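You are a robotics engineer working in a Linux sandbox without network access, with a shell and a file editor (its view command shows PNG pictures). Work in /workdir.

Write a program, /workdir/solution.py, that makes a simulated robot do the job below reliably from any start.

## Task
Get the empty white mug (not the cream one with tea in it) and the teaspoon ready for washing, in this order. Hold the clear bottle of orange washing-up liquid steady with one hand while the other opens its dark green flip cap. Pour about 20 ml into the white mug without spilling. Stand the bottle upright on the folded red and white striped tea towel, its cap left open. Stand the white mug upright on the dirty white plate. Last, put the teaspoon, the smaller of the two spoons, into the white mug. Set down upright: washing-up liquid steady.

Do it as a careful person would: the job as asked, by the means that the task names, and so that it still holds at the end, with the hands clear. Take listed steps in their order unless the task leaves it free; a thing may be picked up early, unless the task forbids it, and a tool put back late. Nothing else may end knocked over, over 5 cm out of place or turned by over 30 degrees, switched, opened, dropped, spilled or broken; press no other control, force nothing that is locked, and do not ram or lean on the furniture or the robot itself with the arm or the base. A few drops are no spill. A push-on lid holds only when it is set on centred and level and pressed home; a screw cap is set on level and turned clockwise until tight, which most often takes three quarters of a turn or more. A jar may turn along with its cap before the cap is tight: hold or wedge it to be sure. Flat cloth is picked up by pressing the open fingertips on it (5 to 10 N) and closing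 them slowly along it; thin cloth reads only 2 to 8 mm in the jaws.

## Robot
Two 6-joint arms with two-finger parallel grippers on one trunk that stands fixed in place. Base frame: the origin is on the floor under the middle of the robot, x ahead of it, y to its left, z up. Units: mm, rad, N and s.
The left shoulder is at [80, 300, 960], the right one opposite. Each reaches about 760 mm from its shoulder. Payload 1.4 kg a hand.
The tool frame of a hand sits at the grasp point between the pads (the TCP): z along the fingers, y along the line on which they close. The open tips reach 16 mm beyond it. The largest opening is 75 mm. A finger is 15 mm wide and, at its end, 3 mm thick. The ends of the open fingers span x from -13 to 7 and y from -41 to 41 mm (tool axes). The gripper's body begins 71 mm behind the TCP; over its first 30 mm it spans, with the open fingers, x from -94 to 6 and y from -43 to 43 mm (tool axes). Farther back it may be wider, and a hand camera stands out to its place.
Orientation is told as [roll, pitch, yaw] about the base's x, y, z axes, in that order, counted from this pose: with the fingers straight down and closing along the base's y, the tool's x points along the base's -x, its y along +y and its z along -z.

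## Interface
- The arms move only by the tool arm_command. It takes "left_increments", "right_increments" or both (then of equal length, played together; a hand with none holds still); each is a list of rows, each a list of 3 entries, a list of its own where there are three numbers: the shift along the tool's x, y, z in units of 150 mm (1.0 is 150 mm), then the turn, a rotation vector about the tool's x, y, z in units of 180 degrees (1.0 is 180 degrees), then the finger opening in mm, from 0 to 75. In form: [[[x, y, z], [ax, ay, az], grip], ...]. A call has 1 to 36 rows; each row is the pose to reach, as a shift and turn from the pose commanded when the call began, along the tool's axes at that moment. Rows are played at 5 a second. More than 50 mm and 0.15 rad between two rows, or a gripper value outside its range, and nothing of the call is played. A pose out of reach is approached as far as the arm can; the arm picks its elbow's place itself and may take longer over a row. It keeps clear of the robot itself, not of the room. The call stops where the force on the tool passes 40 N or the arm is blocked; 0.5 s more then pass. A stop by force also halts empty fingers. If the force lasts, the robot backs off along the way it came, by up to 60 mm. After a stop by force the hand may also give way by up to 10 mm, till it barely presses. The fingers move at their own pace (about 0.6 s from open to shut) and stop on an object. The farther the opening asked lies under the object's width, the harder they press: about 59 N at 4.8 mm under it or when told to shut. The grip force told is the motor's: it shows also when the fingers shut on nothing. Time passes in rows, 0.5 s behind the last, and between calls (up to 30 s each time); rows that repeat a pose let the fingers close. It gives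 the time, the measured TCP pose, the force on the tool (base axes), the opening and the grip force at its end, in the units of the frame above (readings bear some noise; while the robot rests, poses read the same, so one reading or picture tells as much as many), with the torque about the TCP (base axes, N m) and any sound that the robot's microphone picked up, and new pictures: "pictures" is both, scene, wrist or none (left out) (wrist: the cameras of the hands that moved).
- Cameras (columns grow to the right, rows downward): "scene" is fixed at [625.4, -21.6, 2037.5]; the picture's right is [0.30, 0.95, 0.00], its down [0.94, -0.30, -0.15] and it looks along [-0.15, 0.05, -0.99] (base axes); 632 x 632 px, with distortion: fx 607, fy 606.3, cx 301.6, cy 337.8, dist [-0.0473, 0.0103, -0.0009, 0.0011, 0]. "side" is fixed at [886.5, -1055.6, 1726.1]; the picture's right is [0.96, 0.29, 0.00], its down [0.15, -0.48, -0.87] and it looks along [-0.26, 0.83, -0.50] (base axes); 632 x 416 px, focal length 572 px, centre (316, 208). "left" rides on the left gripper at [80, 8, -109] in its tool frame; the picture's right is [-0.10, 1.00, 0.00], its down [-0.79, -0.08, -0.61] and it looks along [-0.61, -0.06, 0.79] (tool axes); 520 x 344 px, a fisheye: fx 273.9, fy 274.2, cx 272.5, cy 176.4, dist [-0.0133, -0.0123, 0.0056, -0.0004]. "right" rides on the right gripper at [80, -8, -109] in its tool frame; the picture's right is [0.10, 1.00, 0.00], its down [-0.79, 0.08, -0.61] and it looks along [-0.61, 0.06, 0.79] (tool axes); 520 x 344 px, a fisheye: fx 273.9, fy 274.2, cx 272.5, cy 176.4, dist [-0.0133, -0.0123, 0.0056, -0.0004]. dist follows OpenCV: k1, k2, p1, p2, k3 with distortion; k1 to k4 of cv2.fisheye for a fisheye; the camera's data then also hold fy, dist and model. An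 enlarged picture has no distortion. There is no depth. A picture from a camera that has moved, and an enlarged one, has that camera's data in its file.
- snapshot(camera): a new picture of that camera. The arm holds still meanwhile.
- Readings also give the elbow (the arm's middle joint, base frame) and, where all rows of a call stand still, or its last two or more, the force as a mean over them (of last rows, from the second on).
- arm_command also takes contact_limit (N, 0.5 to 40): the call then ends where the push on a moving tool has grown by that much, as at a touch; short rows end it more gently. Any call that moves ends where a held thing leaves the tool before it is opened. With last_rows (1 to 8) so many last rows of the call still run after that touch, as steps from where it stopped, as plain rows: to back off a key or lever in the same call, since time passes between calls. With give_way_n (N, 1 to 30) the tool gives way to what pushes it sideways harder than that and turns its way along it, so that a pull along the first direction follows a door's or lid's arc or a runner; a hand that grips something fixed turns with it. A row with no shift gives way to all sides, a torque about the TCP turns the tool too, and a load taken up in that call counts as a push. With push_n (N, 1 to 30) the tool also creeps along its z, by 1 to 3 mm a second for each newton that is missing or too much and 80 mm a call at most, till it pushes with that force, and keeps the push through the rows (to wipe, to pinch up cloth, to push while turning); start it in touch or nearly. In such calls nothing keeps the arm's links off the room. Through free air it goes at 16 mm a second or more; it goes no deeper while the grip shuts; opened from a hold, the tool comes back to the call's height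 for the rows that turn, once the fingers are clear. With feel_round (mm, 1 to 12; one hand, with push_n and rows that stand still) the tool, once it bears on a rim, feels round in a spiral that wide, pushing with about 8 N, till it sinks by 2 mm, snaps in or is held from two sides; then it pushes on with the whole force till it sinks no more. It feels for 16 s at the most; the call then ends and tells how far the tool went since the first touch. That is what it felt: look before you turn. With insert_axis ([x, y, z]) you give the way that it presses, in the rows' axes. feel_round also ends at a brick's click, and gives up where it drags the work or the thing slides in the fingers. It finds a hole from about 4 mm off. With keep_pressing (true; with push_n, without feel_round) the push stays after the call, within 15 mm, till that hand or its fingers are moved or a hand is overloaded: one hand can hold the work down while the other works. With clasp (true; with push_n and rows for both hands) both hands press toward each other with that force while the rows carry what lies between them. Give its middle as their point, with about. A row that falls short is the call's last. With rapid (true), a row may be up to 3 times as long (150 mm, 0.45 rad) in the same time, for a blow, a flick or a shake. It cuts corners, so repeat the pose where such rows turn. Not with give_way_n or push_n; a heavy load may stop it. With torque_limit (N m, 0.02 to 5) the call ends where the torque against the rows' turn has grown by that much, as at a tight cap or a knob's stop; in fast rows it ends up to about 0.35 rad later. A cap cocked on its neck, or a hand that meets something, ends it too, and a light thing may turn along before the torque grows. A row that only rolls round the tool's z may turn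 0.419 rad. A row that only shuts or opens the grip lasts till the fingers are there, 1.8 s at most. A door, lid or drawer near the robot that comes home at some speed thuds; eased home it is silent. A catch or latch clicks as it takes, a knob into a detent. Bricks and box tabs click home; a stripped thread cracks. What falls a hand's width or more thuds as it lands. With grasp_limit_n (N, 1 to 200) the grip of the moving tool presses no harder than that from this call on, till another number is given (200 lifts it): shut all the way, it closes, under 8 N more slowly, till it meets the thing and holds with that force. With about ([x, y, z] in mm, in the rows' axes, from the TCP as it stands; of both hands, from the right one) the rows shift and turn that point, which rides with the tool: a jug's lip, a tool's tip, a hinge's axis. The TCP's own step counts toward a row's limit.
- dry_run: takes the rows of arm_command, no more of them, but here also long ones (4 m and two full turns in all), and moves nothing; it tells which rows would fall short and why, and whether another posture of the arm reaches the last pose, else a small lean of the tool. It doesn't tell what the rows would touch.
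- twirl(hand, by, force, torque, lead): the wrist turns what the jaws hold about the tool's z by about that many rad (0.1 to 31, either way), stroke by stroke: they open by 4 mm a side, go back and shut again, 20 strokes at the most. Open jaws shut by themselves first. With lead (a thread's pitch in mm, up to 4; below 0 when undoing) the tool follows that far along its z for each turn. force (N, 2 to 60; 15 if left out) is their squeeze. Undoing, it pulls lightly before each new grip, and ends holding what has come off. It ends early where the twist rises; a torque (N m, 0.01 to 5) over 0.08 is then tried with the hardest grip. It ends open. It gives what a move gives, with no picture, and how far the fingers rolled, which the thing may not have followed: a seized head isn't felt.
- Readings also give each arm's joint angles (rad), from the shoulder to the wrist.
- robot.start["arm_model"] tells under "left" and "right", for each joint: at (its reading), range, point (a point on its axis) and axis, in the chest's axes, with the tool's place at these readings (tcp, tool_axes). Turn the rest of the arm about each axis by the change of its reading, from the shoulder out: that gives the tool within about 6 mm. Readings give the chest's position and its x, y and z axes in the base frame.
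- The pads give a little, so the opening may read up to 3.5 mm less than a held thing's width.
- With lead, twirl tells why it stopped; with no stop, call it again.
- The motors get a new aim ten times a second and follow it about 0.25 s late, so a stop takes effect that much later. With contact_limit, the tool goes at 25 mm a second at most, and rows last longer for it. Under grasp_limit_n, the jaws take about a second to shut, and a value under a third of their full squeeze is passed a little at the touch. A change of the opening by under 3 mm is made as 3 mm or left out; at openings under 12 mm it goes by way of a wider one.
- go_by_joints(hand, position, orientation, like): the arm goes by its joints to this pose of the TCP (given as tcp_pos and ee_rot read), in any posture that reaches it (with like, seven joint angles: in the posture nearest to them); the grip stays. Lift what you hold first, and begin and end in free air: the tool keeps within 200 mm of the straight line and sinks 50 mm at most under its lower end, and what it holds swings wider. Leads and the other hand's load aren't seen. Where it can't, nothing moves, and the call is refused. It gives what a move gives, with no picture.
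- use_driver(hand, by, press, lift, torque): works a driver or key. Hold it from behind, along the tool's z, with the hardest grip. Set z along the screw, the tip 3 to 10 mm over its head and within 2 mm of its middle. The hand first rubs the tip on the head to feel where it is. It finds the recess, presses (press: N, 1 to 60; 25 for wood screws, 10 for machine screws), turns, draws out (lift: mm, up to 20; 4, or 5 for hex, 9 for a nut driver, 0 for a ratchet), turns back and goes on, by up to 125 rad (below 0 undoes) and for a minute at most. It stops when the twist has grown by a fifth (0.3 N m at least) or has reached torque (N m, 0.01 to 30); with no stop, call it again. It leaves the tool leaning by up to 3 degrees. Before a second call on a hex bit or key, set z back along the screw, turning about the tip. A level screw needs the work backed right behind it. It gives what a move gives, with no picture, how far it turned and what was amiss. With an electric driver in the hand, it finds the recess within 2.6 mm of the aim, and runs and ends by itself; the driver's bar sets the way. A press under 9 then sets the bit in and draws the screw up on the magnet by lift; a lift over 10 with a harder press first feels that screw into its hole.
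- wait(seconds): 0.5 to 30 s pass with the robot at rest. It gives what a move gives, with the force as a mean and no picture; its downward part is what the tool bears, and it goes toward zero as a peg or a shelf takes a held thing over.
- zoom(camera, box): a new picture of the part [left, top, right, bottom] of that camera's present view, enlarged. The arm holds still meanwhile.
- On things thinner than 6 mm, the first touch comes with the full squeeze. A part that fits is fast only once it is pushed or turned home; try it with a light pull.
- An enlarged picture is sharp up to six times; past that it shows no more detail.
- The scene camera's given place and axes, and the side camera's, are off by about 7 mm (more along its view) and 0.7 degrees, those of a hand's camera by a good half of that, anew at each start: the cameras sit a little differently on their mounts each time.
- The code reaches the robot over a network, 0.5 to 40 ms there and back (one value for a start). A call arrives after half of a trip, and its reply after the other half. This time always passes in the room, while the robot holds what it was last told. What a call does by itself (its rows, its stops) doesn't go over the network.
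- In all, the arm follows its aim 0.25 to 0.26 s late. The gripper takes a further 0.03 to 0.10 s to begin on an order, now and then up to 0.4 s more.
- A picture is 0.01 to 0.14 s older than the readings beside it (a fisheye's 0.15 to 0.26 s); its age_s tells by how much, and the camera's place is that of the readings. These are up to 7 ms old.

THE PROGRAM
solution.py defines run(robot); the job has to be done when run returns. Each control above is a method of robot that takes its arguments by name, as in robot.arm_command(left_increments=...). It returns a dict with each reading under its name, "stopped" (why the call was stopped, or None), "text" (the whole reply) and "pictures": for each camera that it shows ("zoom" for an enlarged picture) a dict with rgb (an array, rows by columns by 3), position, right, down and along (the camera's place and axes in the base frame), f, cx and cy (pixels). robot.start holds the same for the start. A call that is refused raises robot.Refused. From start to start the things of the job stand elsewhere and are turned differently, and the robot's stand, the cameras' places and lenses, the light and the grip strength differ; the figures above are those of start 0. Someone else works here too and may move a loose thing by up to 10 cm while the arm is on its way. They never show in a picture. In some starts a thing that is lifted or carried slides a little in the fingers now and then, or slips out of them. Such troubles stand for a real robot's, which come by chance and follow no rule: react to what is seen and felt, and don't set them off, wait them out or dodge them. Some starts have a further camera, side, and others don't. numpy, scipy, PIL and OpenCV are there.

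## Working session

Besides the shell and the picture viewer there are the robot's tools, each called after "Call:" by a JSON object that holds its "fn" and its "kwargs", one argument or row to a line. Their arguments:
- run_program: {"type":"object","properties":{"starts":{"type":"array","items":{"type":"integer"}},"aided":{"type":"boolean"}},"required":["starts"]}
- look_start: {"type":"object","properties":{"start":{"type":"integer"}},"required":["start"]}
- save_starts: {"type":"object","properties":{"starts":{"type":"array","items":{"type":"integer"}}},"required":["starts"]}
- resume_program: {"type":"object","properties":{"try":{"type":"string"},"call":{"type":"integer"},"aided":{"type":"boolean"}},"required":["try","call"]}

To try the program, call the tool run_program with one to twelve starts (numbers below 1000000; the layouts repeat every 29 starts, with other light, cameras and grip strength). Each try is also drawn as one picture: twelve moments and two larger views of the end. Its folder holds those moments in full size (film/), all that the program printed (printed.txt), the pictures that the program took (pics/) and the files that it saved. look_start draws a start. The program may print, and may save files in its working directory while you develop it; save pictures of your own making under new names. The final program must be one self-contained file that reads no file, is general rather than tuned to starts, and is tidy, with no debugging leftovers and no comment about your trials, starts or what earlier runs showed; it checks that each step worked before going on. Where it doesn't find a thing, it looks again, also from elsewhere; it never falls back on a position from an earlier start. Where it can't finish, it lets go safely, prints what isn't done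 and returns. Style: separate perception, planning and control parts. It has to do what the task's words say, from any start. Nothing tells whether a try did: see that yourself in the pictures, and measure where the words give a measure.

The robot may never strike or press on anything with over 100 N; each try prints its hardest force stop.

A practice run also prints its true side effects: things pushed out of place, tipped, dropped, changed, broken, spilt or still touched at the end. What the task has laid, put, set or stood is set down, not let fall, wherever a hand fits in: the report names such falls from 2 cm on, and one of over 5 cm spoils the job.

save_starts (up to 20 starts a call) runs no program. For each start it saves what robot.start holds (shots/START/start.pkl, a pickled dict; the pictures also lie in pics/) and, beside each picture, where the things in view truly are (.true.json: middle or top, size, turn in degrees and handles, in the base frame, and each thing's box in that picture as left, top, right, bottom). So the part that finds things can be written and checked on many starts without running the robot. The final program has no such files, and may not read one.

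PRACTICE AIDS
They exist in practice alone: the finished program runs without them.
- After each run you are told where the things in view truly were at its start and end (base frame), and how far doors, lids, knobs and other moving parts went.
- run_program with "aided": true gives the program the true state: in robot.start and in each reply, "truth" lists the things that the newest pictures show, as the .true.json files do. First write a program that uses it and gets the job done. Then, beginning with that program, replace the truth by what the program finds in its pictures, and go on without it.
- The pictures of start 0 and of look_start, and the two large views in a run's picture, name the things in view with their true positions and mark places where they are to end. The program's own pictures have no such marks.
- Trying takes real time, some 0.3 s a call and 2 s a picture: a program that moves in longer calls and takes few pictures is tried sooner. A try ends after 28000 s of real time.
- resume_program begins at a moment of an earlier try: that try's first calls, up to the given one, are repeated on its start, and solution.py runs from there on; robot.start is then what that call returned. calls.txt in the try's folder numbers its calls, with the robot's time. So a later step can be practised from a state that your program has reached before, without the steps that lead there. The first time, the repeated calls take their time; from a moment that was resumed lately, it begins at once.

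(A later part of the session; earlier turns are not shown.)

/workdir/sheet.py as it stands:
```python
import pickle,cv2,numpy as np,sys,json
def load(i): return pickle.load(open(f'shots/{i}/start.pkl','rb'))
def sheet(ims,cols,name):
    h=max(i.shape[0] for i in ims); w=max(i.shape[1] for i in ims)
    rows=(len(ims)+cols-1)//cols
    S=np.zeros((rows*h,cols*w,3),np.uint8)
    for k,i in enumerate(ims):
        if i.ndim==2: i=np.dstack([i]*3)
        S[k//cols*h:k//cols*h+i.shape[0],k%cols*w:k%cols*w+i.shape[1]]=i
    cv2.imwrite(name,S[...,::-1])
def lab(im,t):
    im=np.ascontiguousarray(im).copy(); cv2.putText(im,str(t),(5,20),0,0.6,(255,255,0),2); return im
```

View /workdir/view/s0.png

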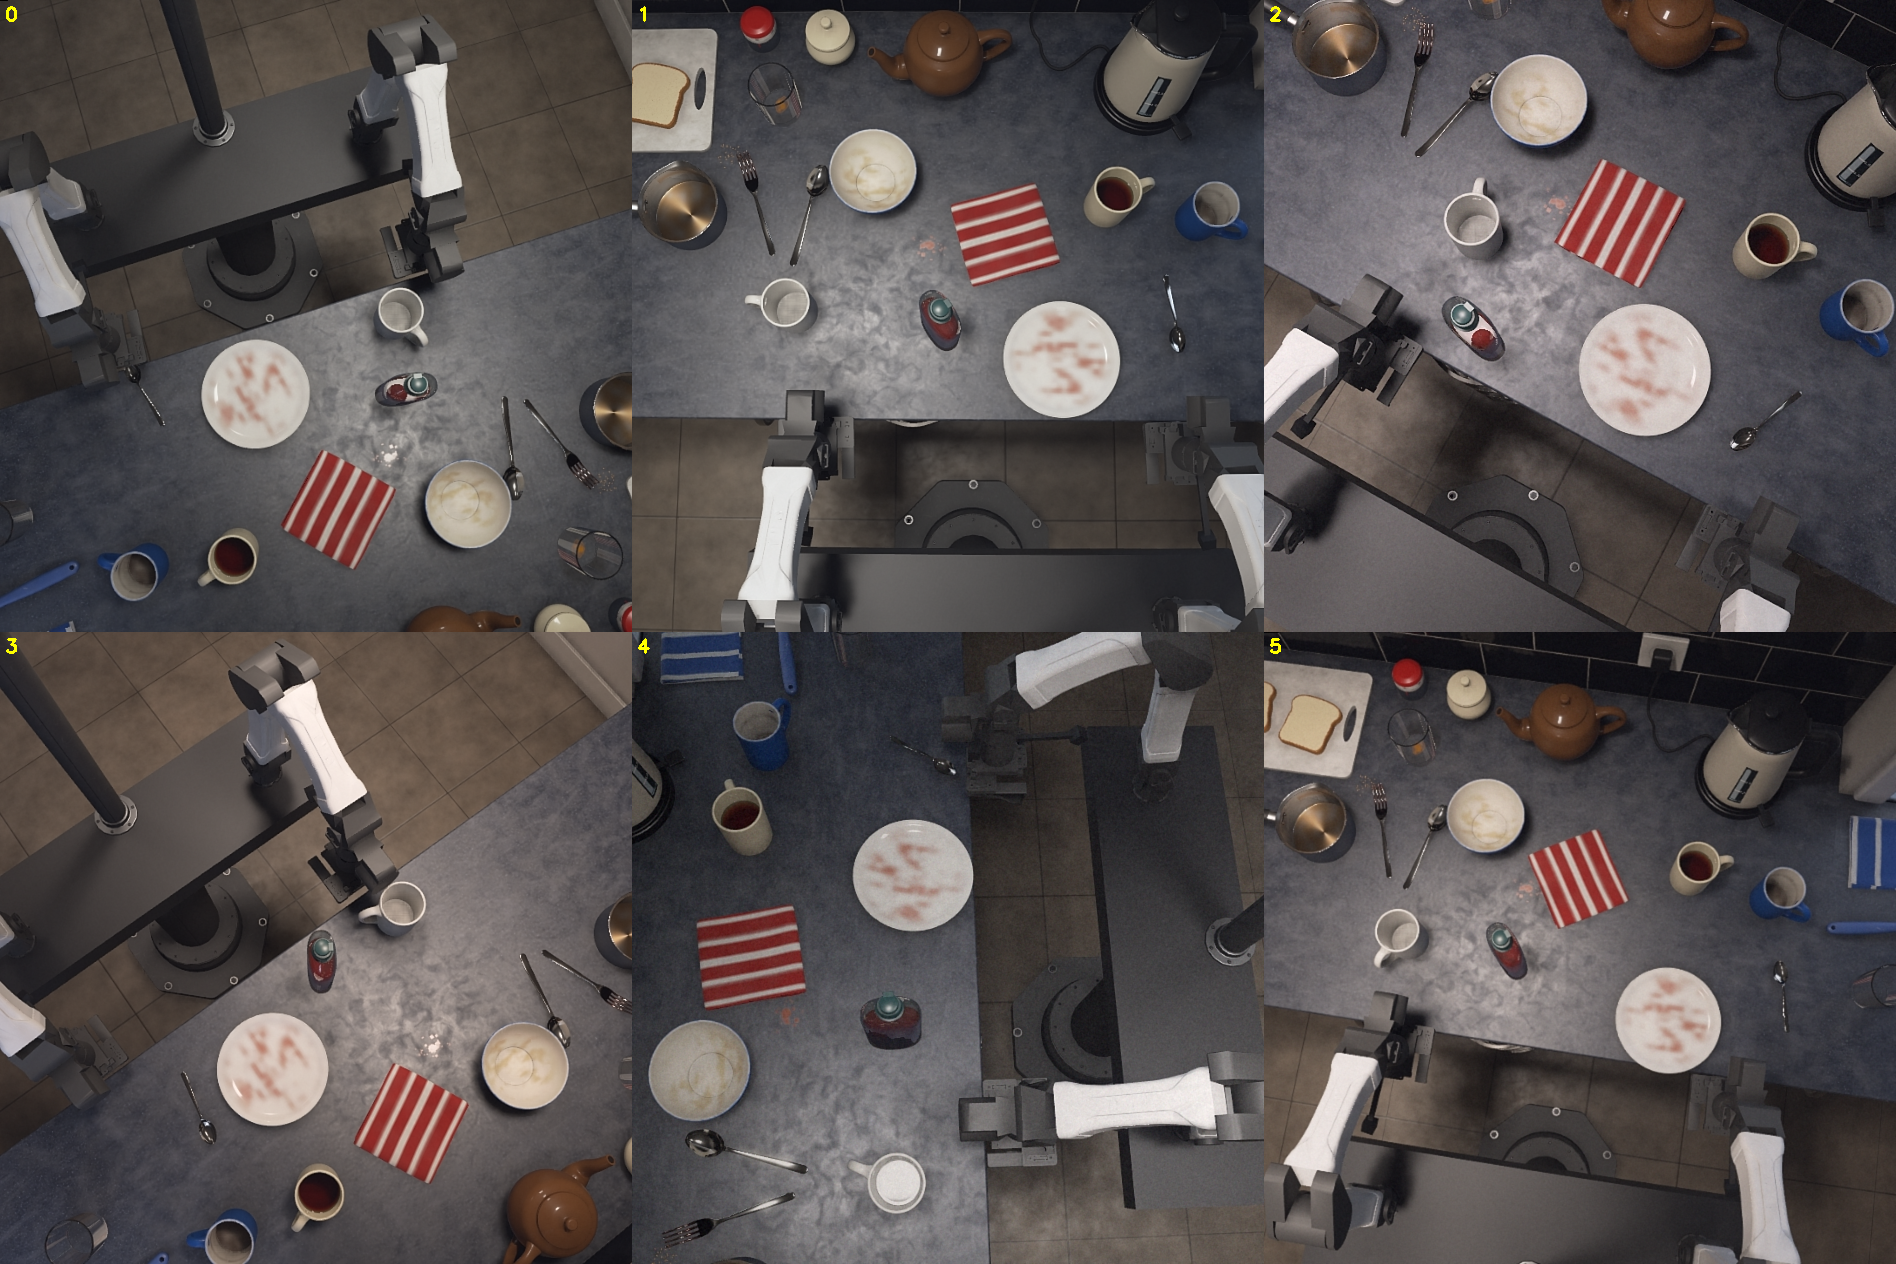

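View /workdir/view/s1.png

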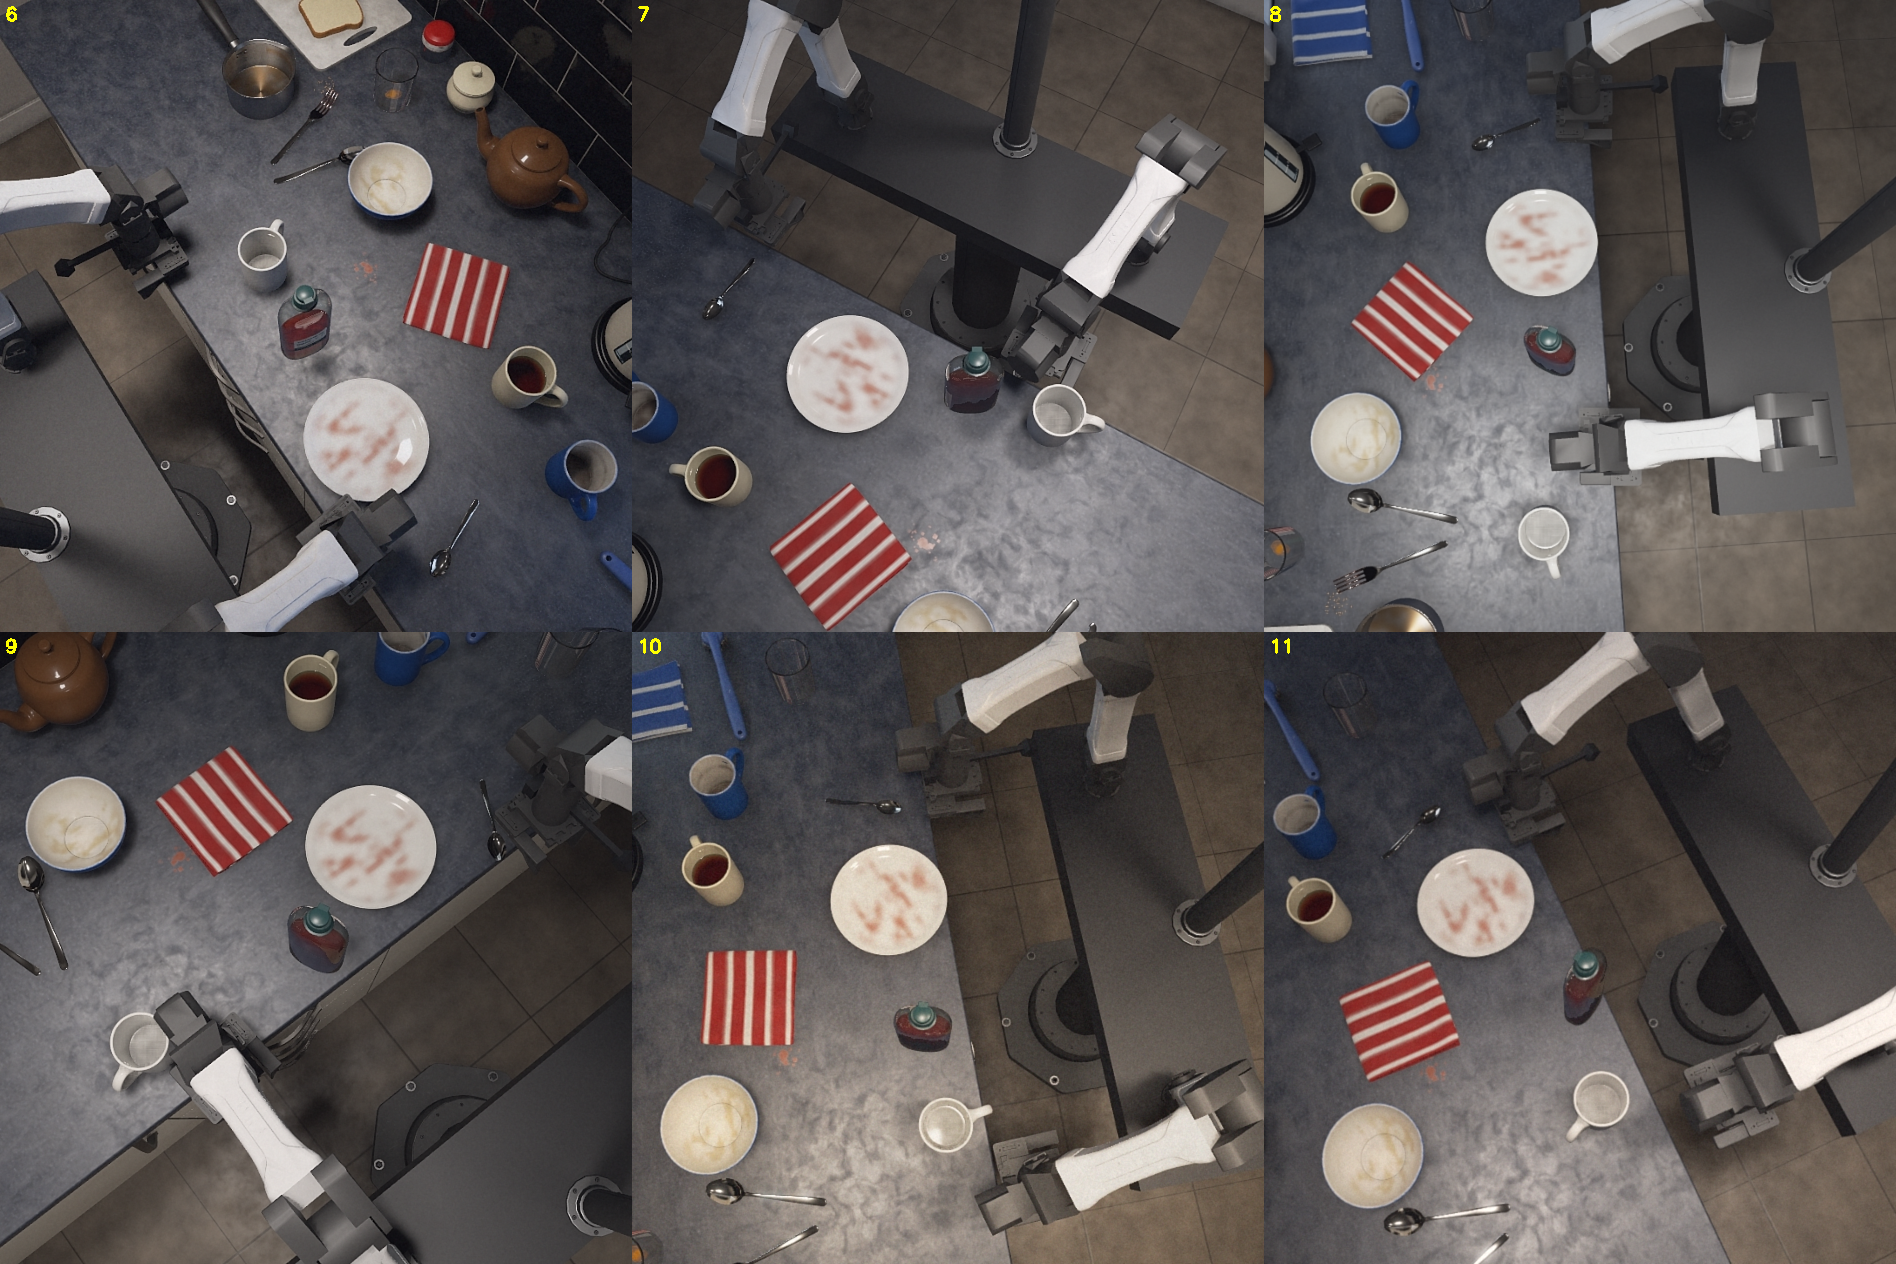

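View /workdir/view/s2.png

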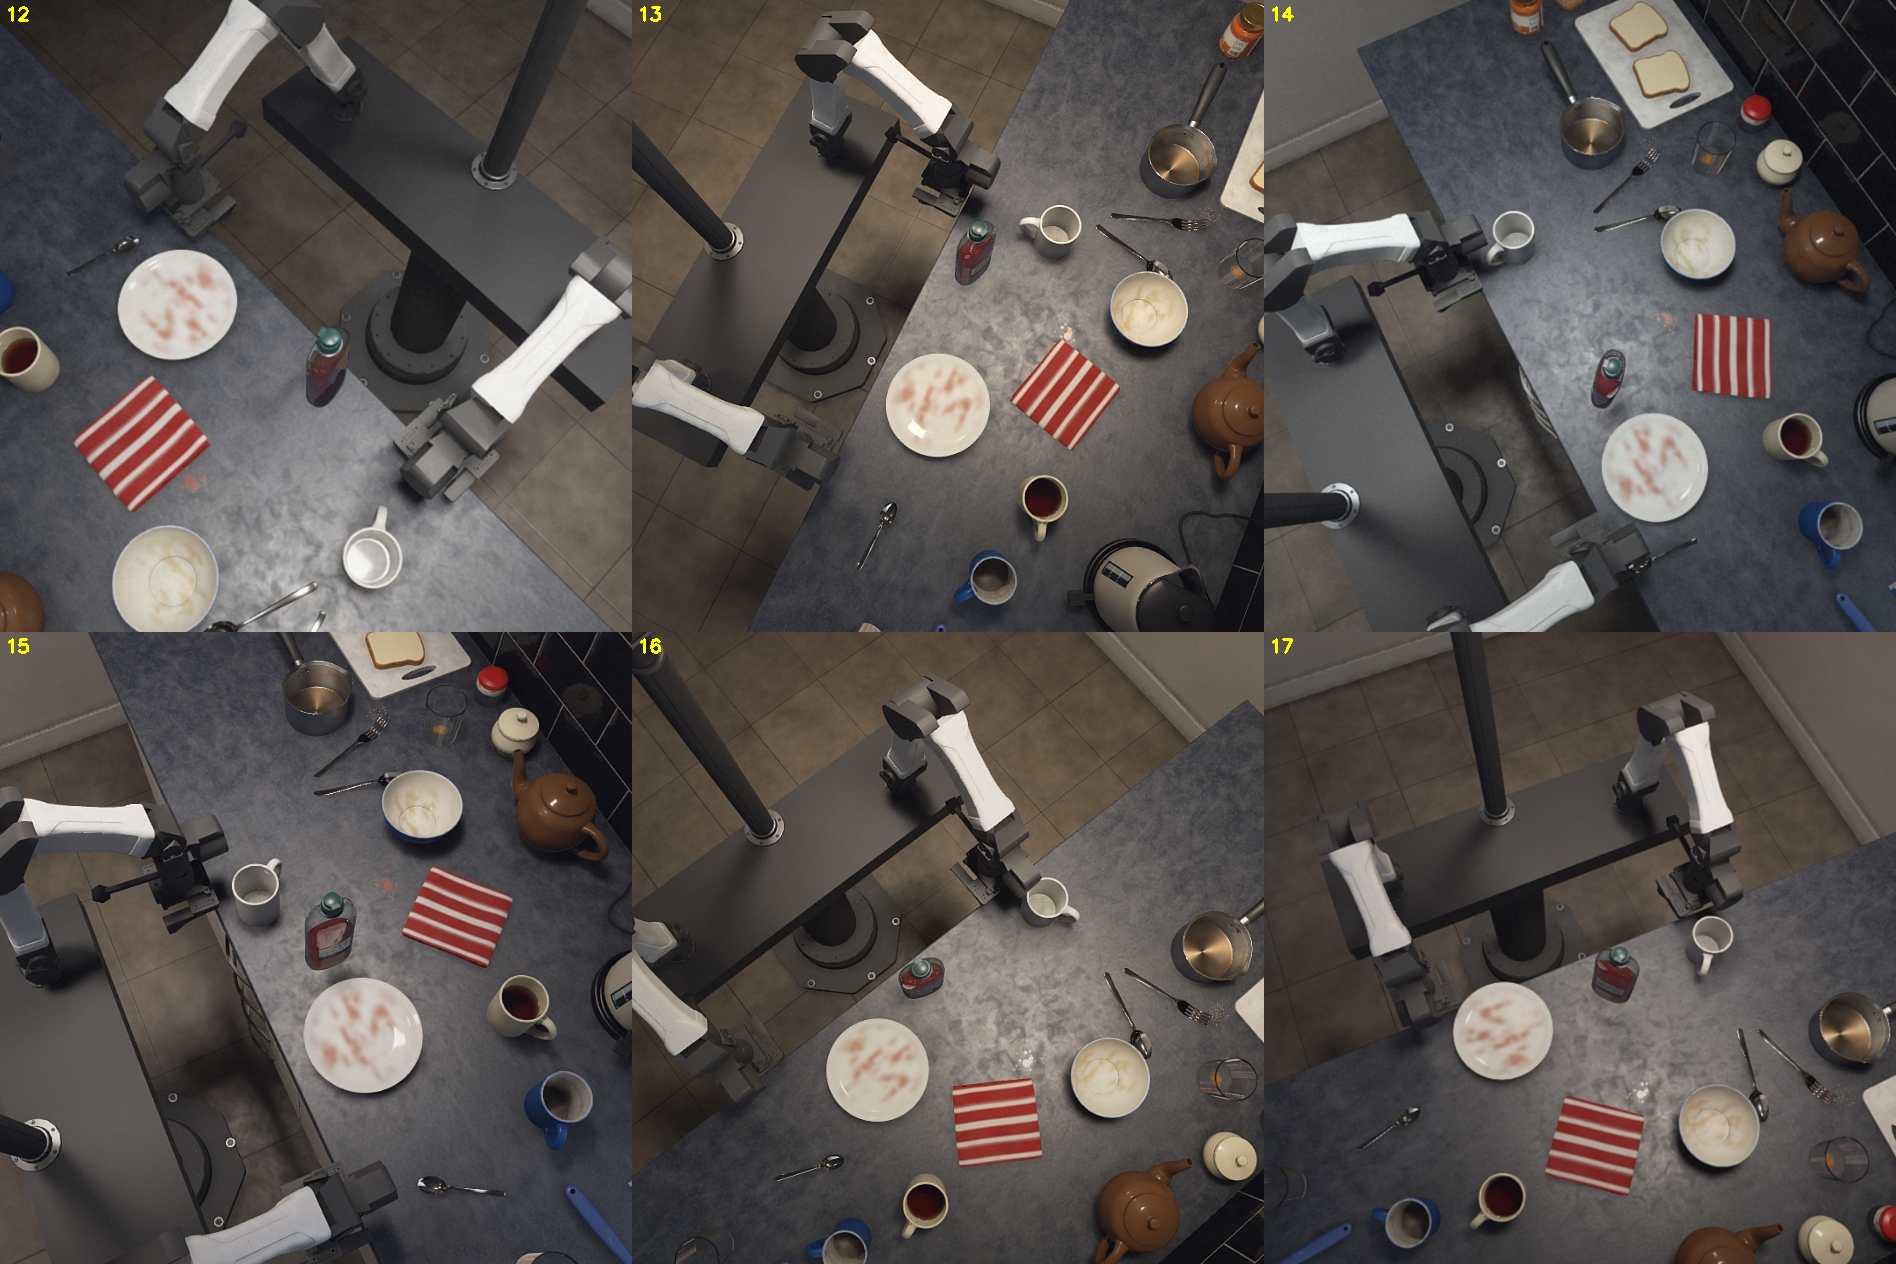

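View /workdir/view/s3.png

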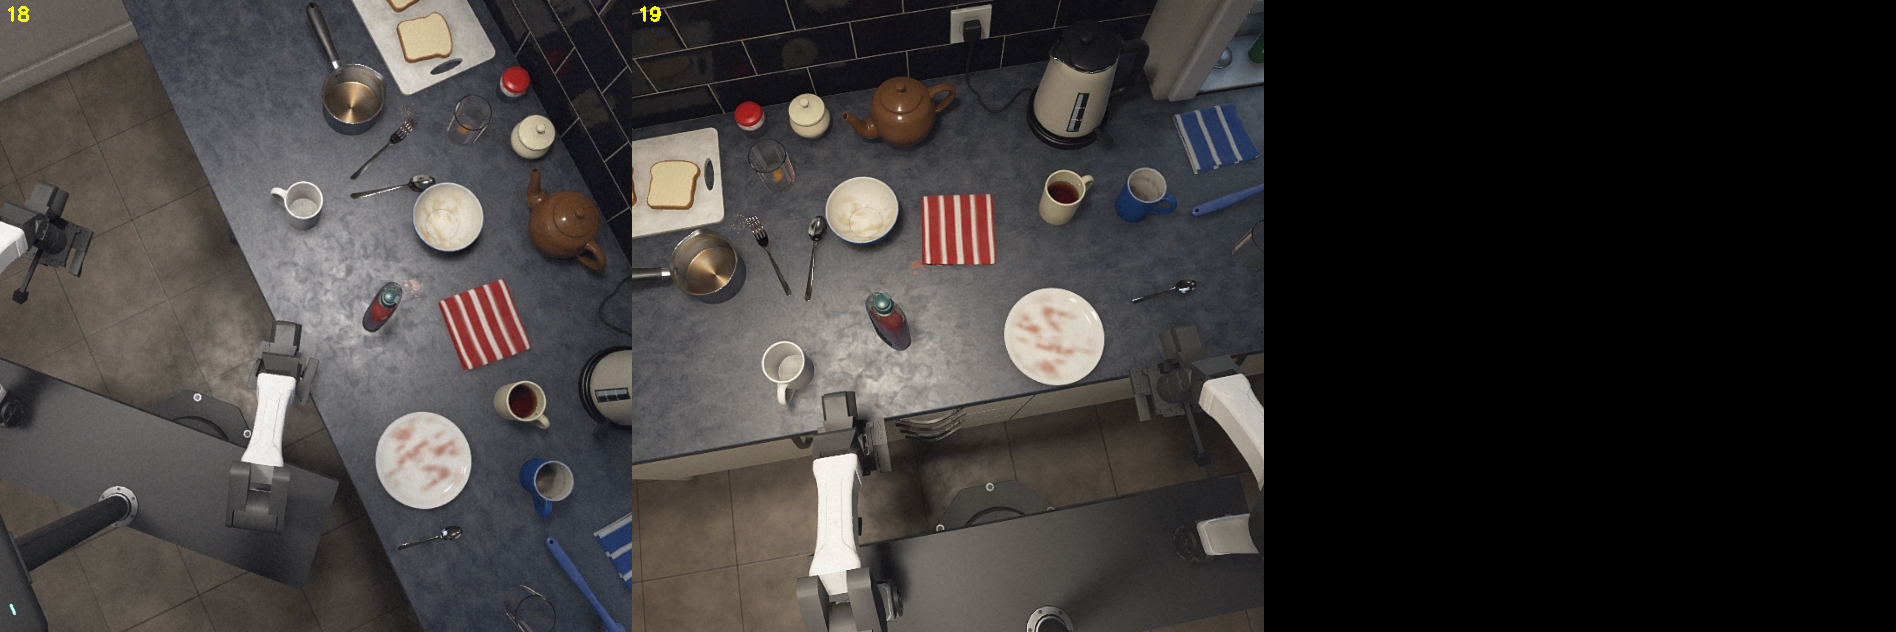

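```bash
cd /workdir; cat > solution.py <<'E'
import numpy as np, cv2, json
def run(robot):
    print(robot.start.keys())
    print(robot.start['truth'])
    for cam in ('scene','side'):
        p=robot.start['pictures'][cam]
        def proj(X):
            d=np.array(X)-p['position']; z=d@p['along']
            return p['cx']+p['f']*(d@p['right'])/z, p['cy']+p['f']*(d@p['down'])/z
        for t in robot.start['truth']:
            if t['name'] in ('flip lid','washing-up liquid bottle','teaspoon') or (t['name']=='mug' and t['centre'][1]>0):
                u,v=proj(t['centre']); r=52 if t['name']!='flip lid' else 20
                z=robot.zoom(camera=cam,box=[int(u-r),int(v-r),int(u+r),int(v+r)])
                print(cam,t['name'],{k:(v.shape if k=='rgb' else v) for k,v in z['pictures']['zoom'].items()}, z['t'] if 't' in z else None)
    print(z['text']); print(z.keys())
E
```

```text
(no output)
```

Call:
{"fn": "run_program", "kwargs": {
  "starts": [0],
  "aided": true
}}

```text
start 0: the program ran to its end; ended at 0 s after 8 calls; force stops 0; side effects: none; picture: runs/002_start0/film.png
truly, at the start (base frame, mm): washing-up liquid bottle middle [597.0, 171.0, 1007.0], turned -101.0 degrees; flip lid middle [596.0, 171.0, 1118.0], turned to -0.0 degrees (shut 0.0, open 150.0); mug middle [479.0, 218.0, 947.0], turned 23.0 degrees; folded tea towel middle [761.0, 1.0, 908.0], turned 43.0 degrees; side plate middle [517.0, -78.0, 910.0], turned 10.0 degrees; teaspoon middle [453.0, -276.0, 907.0], turned -167.0 degrees; cutlery drawer middle [609.0, 150.0, 754.0], slid to 0.0 (shut 0.0, open 400.0); tumbler middle [600.0, -570.0, 946.0], turned -90.0 degrees; food cupboard door middle [424.0, -351.0, 503.0], turned to 0.0 degrees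 (shut 0.0, open 100.0); utensil drawer middle [608.0, 150.0, 600.0], slid to 0.0 (shut 0.0, open 400.0); mug middle [740.0, -370.0, 947.0], turned -125.0 degrees
truly, at the end (base frame, mm): washing-up liquid bottle middle [597.0, 171.0, 1007.0], turned -101.0 degrees; flip lid middle [596.0, 171.0, 1118.0], turned to -0.0 degrees (shut 0.0, open 150.0); mug middle [479.0, 218.0, 947.0], turned 23.0 degrees; folded tea towel middle [761.0, 1.0, 908.0], turned 43.0 degrees; side plate middle [517.0, -78.0, 910.0], turned 10.0 degrees; teaspoon middle [453.0, -276.0, 907.0], turned -167.0 degrees; cutlery drawer middle [609.0, 150.0, 754.0], slid to 0.0 (shut 0.0, open 400.0); tumbler middle [600.0, -570.0, 946.0], turned -90.0 degrees; food cupboard door middle [424.0, -351.0, 503.0], turned to 0.0 degrees (shut 0.0, open 100.0); utensil drawer middle [608.0, 150.0, 600.0], slid to 0.0 (shut 0.0, open 400.0); mug middle [740.0, -370.0, 947.0], turned -125.0 degrees
truly, parts that move: flip lid turns from 0 (shut) to 150 (open) degrees: -0 at the start, -0 to -0 on the way, -0 at the end; cutlery drawer slides from 0 (shut) to 400 (open) mm: 0 at the start, 0 to 0 on the way, 0 at the end; food cupboard door turns from 0 (shut) to 100 (open) degrees: 0 at the start, 0 to 0 on the way, 0 at the end; utensil drawer slides from 0 (shut) to 400 (open) mm: 0 at the start, 0 to 0 on the way, 0 at the end
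], 'size': [116.0, 78.0, 95.0], 'yaw': -125.0, 'tilt': 0, 'foot_top_z': [900.0, 995.0], 'handles': [[709.0, -414.0, 955.0]]}]
scene washing-up liquid bottle {'position': array([ 625.4,  -21.6, 2037.5]), 'right': array([0.3007, 0.9537, 0.    ]), 'down': array([ 0.9422, -0.297 , -0.1549]), 'along': array([-0.1478,  0.0466, -0.9879]), 'f': 3669.7, 'cx': -305.0, 'cy': 46.9, 'age_s': 0.095, 'rgb': (632, 632, 3)} None
scene flip lid {'position': array([ 625.4,  -21.6, 2037.5]), 'right': array([0.3007, 0.9537, 0.    ]), 'down': array([ 0.9422, -0.297 , -0.1549]), 'along': array([-0.1478,  0.0466, -0.9879]), 'f': 8866.8, 'cx': -1357.9, 'cy': -229.3, 'age_s': 0.068, 'rgb': (632, 632, 3)} None
scene mug {'position': array([ 625.4,  -21.6, 2037.5]), 'right': array([0.3007, 0.9537, 0.    ]), 'down': array([ 0.9422, -0.297 , -0.1549]), 'along': array([-0.1478,  0.0466, -0.9879]), 'f': 3672.9, 'cx': -292.8, 'cy': 454.2, 'age_s': 0.098, 'rgb': (632, 632, 3)} None
scene teaspoon {'position': array([ 625.4,  -21.6, 2037.5]), 'right': array([0.3007, 0.9537, 0.    ]), 'down': array([ 0.9422, -0.297 , -0.1549]), 'along': array([-0.1478,  0.0466, -0.9879]), 'f': 3633.3, 'cx': 1271.2, 'cy': 30.5, 'age_s': 0.051, 'rgb': (632, 632, 3)} None
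side washing-up liquid bottle {'position': array([  886.5, -1055.6,  1726.1]), 'right': array([0.9558, 0.2939, 0.    ]), 'down': array([ 0.1462, -0.4754, -0.8676]), 'along': array([-0.255 ,  0.8292, -0.4973]), 'f': 2285.9, 'cx': 184.0, 'cy': 212.0, 'age_s': 0.072, 'rgb': (416, 632, 3)} None
side flip lid {'position': array([  886.5, -1055.6,  1726.1]), 'right': array([0.9558, 0.2939, 0.    ]), 'down': array([ 0.1462, -0.4754, -0.8676]), 'along': array([-0.255 ,  0.8292, -0.4973]), 'f': 5943.3, 'cx': -27.2, 'cy': 634.4, 'age_s': 0.092, 'rgb': (416, 632, 3)} None
side mug {'position': array([  886.5, -1055.6,  1726.1]), 'right': array([0.9558, 0.2939, 0.    ]), 'down': array([ 0.1462, -0.4754, -0.8676]), 'along': array([-0.255 ,  0.8292, -0.4973]), 'f': 2285.9, 'cx': 340.0, 'cy': 192.0, 'age_s': 0.045, 'rgb': (416, 632, 3)} None
side teaspoon {'position': array([  886.5, -1055.6,  1726.1]), 'right': array([0.9558, 0.2939, 0.    ]), 'down': array([ 0.1462, -0.4754, -0.8676]), 'along': array([-0.255 ,  0.8292, -0.4973]), 'f': 2285.9, 'cx': 680.0, 'cy': -332.0, 'age_s': 0.075, 'rgb': (416, 632, 3)} None
4.00 times; it has an f, cx and cy of its own
dict_keys(['stopped', 'text', '4.00 times; it has an f, cx and cy of its own', 'truth', 'pictures'])
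```

```bash
cd /workdir; ls -R runs/002_start0; cat runs/002_start0/calls.txt; python3 -c "
from sheet import *
import glob
fs=sorted(glob.glob('runs/002_start0/pics/*zoom*.png'))
sheet([cv2.imread(f)[...,::-1] for f in fs],4,'view/a.png')"
```

```text
runs/002_start0:
calls.txt
film
film.png
pics
printed.txt
solution.py

runs/002_start0/film:
00_0s.png
01_0s.png
02_0s.png
03_0s.png
04_0s.png
05_0s.png
06_0s.png
07_0s.png
08_0s.png
09_0s.png
10_0s.png
11_0s.png

runs/002_start0/pics:
000_left.json
000_left.png
000_right.json
000_right.png
000_scene.json
000_scene.png
000_side.json
000_side.png
001_zoom.json
001_zoom.png
002_zoom.json
002_zoom.png
003_zoom.json
003_zoom.png
004_zoom.json
004_zoom.png
005_zoom.json
005_zoom.png
006_zoom.json
006_zoom.png
007_zoom.json
007_zoom.png
008_zoom.json
008_zoom.png
1 0.0 s zoom
2 0.1 s zoom
3 0.1 s zoom
4 0.1 s zoom
5 0.2 s zoom
6 0.2 s zoom
7 0.2 s zoom
8 0.2 s zoom
```

View /workdir/view/a.png

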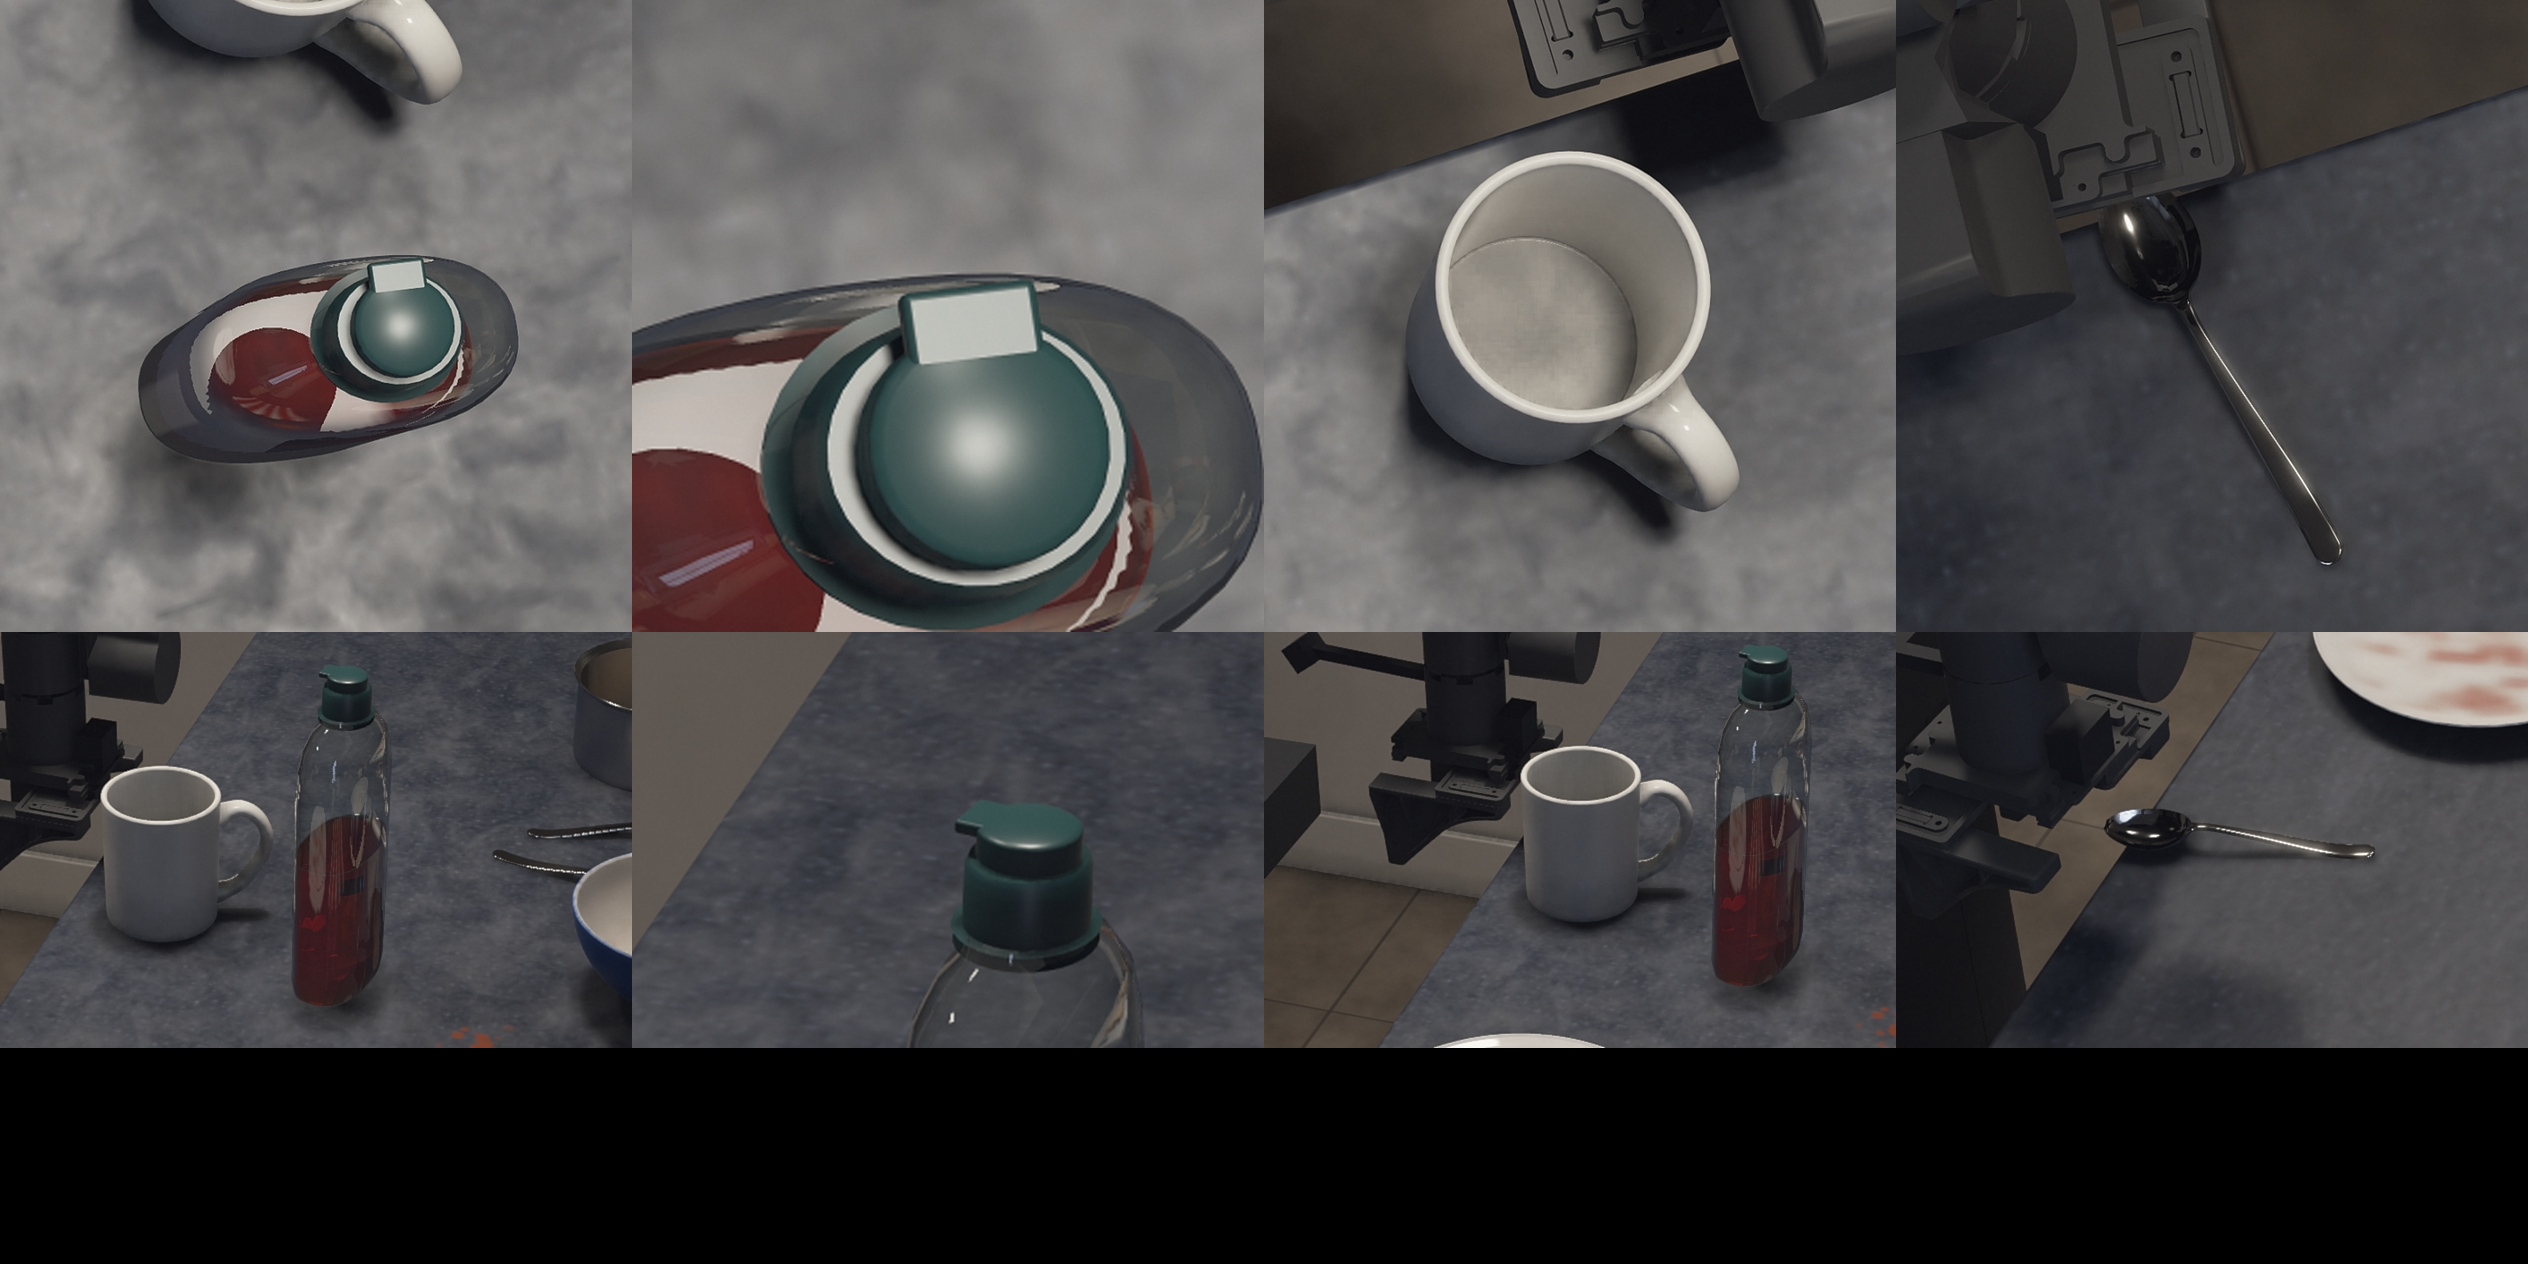

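```bash
cd /workdir; mkdir -p dev; cat > dev/lib0.py <<'E'
import numpy as np, cv2, json, pickle, time
from scipy.spatial.transform import Rotation as Rot
np.set_printoptions(precision=2,suppress=True,linewidth=160)
D=np.diag([-1.,1,-1])
def rpy2R(r): return Rot.from_euler('xyz',r).as_matrix()@D
def R2rpy(R): return Rot.from_matrix(R@D).as_euler('xyz')
def rv(v): return Rot.from_rotvec(v).as_matrix()
def lg(R): return Rot.from_matrix(R).as_rotvec()
def Rx(a): return rv([a,0,0])
def Ry(a): return rv([0,a,0])
def Rz(a): return rv([0,0,a])
rad=np.radians; deg=np.degrees
def aim(yaw,pitch,roll=0):
    return Rz(rad(yaw))@Ry(rad(90+pitch))@Rz(rad(roll))
SG={'left':-1,'right':1}
LIM=np.array([[-2.58309, 3.01942], [-1.53589, 2.05949], [0.03491, 3.05433], [-1.53589, 1.53589], [0.03491, 3.10669], [-2.05949, 2.05949]])
L1,L2,A2,L3=264.,252.24,0.2402,73.9
TO=np.array([43.8,0,166.4])
def fk(h,q):
    s=SG[h]; q1,q2,q4,q5,q6,q7=q
    B=Rz(s*q1); o=np.array([60,-s*300,960.])
    u=lambda a:B@np.array([np.sin(a),0,np.cos(a)])
    sh=o+B@[20,0,0]; el=sh+L1*u(q2); w5=el+L2*u(q2+q4-A2); W=w5+L3*u(q2+q4+q5)
    R=B@Ry(q2+q4+q5)@Rx(s*(q6-np.pi/2))@Rz(s*q7)
    return W+R@TO,R,[sh,el,w5,W]
def ik(h,p,R):
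    s=SG[h]; W=p-R@TO-np.array([60,-s*300,960.])
    az=np.arctan2(W[1],W[0]); M=Rz(-az)@R
    f6=-np.arcsin(M[1,2]); th=np.arctan2(M[0,2],M[2,2])%(2*np.pi); f7=np.arctan2(M[1,0],M[1,1])
    x=np.hypot(W[0],W[1])-20-L3*np.sin(th); z=W[2]-L3*np.cos(th); d=np.hypot(x,z)
    c=(d*d-L1*L1-L2*L2)/(2*L1*L2); e=np.arccos(np.clip(c,-1,1))
    q2=np.arctan2(x,z)-np.arctan2(L2*np.sin(e),L1+L2*np.cos(e)); q4=e+A2
    q=np.array([s*az,q2,q4,th-q2-q4,np.pi/2+s*f6,s*f7])
    m=min((q-LIM[:,0]).min(),(LIM[:,1]-q).min())
    return q,m,L1+L2-d
def proj(c,X):
    d=np.asarray(X,float)-c['position']; x,y,z=d@c['right'],d@c['down'],d@c['along']
    if c.get('model')=='fisheye':
        r=np.hypot(x,y)+1e-9; t=np.arctan2(r,z); k=c['dist']; t=t*(1+k[0]*t**2+k[1]*t**4+k[2]*t**6+k[3]*t**8); x,y=x*t/r,y*t/r
    else:
        x,y=x/z,y/z
        if c.get('model')=='radial':
            k=c['dist']; r=x*x+y*y; g=1+k[0]*r+k[1]*r*r+k[4]*r**3
            x,y=x*g+2*k[2]*x*y+k[3]*(r+2*x*x),y*g+k[2]*(r+2*y*y)+2*k[3]*x*y
    return np.stack([c['cx']+c['f']*x,c['cy']+c.get('fy',c['f'])*y],-1)
class Bot:
    def __init__(s,robot):
        s.r=robot; s.s=dict(robot.start); s.grip={h:(75 if s.s[h+'_opening']>70 else 0) for h in SG}; s.cams=dict(robot.start.get('pictures',{})); s.log=[]
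    def upd(s,o):
        s.s.update({k:v for k,v in o.items() if k!='pictures'}); s.cams.update({k:v for k,v in o.get('pictures',{}).items()})
        if o.get('stopped'): print('STOP',o['stopped'])
        return o
    def pose(s,h): return np.array(s.s[h+'_tcp_pos']),rpy2R(s.s[h+'_ee_rot'])
    def q(s,h): return np.delete(np.array(s.s[h+'_joint angles']),2)
    def path(s,h,poses,grip=None,hold=0,**kw):
        if grip is not None: s.grip[h]=grip
        p0,R0=s.pose(h); pp,RR=p0,R0
        poses=list(poses)+[poses[-1]]*hold
        for i in range(0,len(poses),36):
            rows=[[(RR.T@(p-pp)/150).tolist(),(lg(RR.T@R)/np.pi).tolist(),float(s.grip[h])] for p,R in poses[i:i+36]]
            o=s.upd(s.r.arm_command(**{h+'_increments':rows},**kw))
            pp,RR=poses[min(i+35,len(poses)-1)]
            if o['stopped']: break
        return o
    def move(s,h,p=None,R=None,step=30,astep=0.12,fix=0,**kw):
        for it in range(1+fix):
            p0,R0=s.pose(h); p=p0 if p is None else np.array(p,float); R=R0 if R is None else R
            w=lg(R0.T@R); n=int(max(np.linalg.norm(p-p0)/step,np.linalg.norm(w)/astep))+1
            if it and np.linalg.norm(p-p0)<0.7 and np.linalg.norm(w)<0.006: break
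            o=s.path(h,[(p0+(p-p0)*k/n,R0@rv(w*k/n)) for k in range(1,n+1)],**kw)
            p1,R1=s.pose(h)
            print(f"{s.s['t']:.1f} {h} ->",p,'err',p1-p,deg(lg(R1@R.T)),'F',s.s[h+'_force'],'op',s.s[h+'_opening'],s.s[h+'_gripper_force'])
            if o['stopped']: break
        return o
    def rel(s,h,d,**kw): return s.move(h,s.pose(h)[0]+d,**kw)
    def snap(s,c):
        o=s.upd(s.r.snapshot(camera=c)); return o['pictures'][c]
    def zoom(s,c,X,r,cam=None):
        u,v=proj(cam or s.cams[c],X)
        return s.upd(s.r.zoom(camera=c,box=[int(u-r),int(v-r),int(u+r),int(v+r)]))['pictures']['zoom']
    def true(s,name,i=0):
        return [t for t in s.s['truth'] if t['name']==name][i]
E
cat > dev/e1.py <<'E'
def run(robot):
    b=Bot(robot); rec=[]
    for h in SG:
        b.rel(h,[-30,0,250]); print(b.q(h),fk(h,b.q(h))[0]-b.pose(h)[0])
    h='right'
    for R in (aim(107,0),aim(17,0),aim(17,90)):
        pass
    b.move(h,[500,-300,1150],aim(17,30),fix=2)
    print(b.s['text'])
    b.zoom('side',b.pose(h)[0]-b.pose(h)[1]@[10,0,110],85)
    b.zoom('side',b.pose(h)[0]-b.pose(h)[1]@[0,0,20],35)
    b.snap('right')
    b.move(h,[500,-300,1150],aim(17,0,0),fix=2)
    b.zoom('scene',b.pose(h)[0]-b.pose(h)[1]@[10,0,110],105)
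    b.zoom('scene',b.pose(h)[0]-b.pose(h)[1]@[0,0,20],52)
    b.move(h,grip=0,hold=5); b.snap('right')
    b.zoom('scene',b.pose(h)[0]-b.pose(h)[1]@[0,0,20],52)
    b.move(h,[500,-300,1150],aim(17,0,90),fix=2)
    b.zoom('scene',b.pose(h)[0]-b.pose(h)[1]@[10,0,110],105)
    b.zoom('scene',b.pose(h)[0]-b.pose(h)[1]@[0,0,20],52)
    b.move(h,grip=75,hold=5)
    b.zoom('scene',b.pose(h)[0]-b.pose(h)[1]@[0,0,20],52)
    for p,R in (([450,-200,1100],aim(0,70)),([520,-150,1050],aim(20,45)),([500,-100,1080],aim(60,30)),([500,-200,1080],aim(20,50,70))):
        b.move(h,p,R,fix=2); print(b.q(h),fk(h,b.q(h))[0]-b.pose(h)[0],deg(lg(fk(h,b.q(h))[1]@b.pose(h)[1].T)))
        b.snap('right')
    o=robot.zoom(camera='right',box=[200,100,340,200]); print(o['text'],{k:v for k,v in o['pictures']['zoom'].items() if k!='rgb'})
    o=robot.zoom(camera='right',box=[20,20,160,120]); print(o['text'],{k:v for k,v in o['pictures']['zoom'].items() if k!='rgb'})
    print({k:v for k,v in b.cams['right'].items() if k!='rgb'})
E
cat dev/lib0.py dev/e1.py > solution.py
python3 -c "
exec(open('dev/lib0.py').read())
for i in (0,7,9,18):
  s=pickle.load(open(f'shots/{i}/start.pkl','rb'))
  for h in SG:
    q=np.delete(s[h+'_joint angles'],2);p,R,_=fk(h,q);print(p-s[h+'_tcp_pos'],R2rpy(R)-s[h+'_ee_rot'],s[h+'_ee_rot'],ik(h,p,R)[0]-q)
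"
```

```text
[ 0.31 -0.18 -0.04] [0. 0. 0.] [0.005, -0.002, -0.007] [ 0.  0.  0. -0.  0.  0.]
[ 0.53 -0.07 -0.12] [-0.  0.  0.] [0.0, -0.002, 0.002] [ 0.  0.  0. -0.  0.  0.]
[ 0.31 -0.13  0.14] [-0. -0. -0.] [0.005, -0.004, 0.0] [ 0. -0.  0. -0.  0.  0.]
[ 0.23  0.24 -0.39] [-0.  0. -0.] [-0.007, -0.007, 0.0] [-0.  0.  0. -0.  0. -0.]
[-0.   -0.13 -0.04] [0. 0. 0.] [0.005, -0.005, -0.002] [-0. -0. -0.  0.  0. -0.]
[ 0.5  -0.07 -0.02] [-0. -0.  0.] [0.0, -0.018, 0.01] [ 0.  0. -0.  0.  0.  0.]
[ 0.59 -0.3   0.3 ] [ 0. -0. -0.] [0.002, -0.009, -0.003] [-0.  0.  0. -0.  0.  0.]
[ 0.25  0.12 -0.1 ] [-0. -0.  0.] [0.006, 0.002, 0.0] [ 0. -0. -0.  0.  0.  0.]
```

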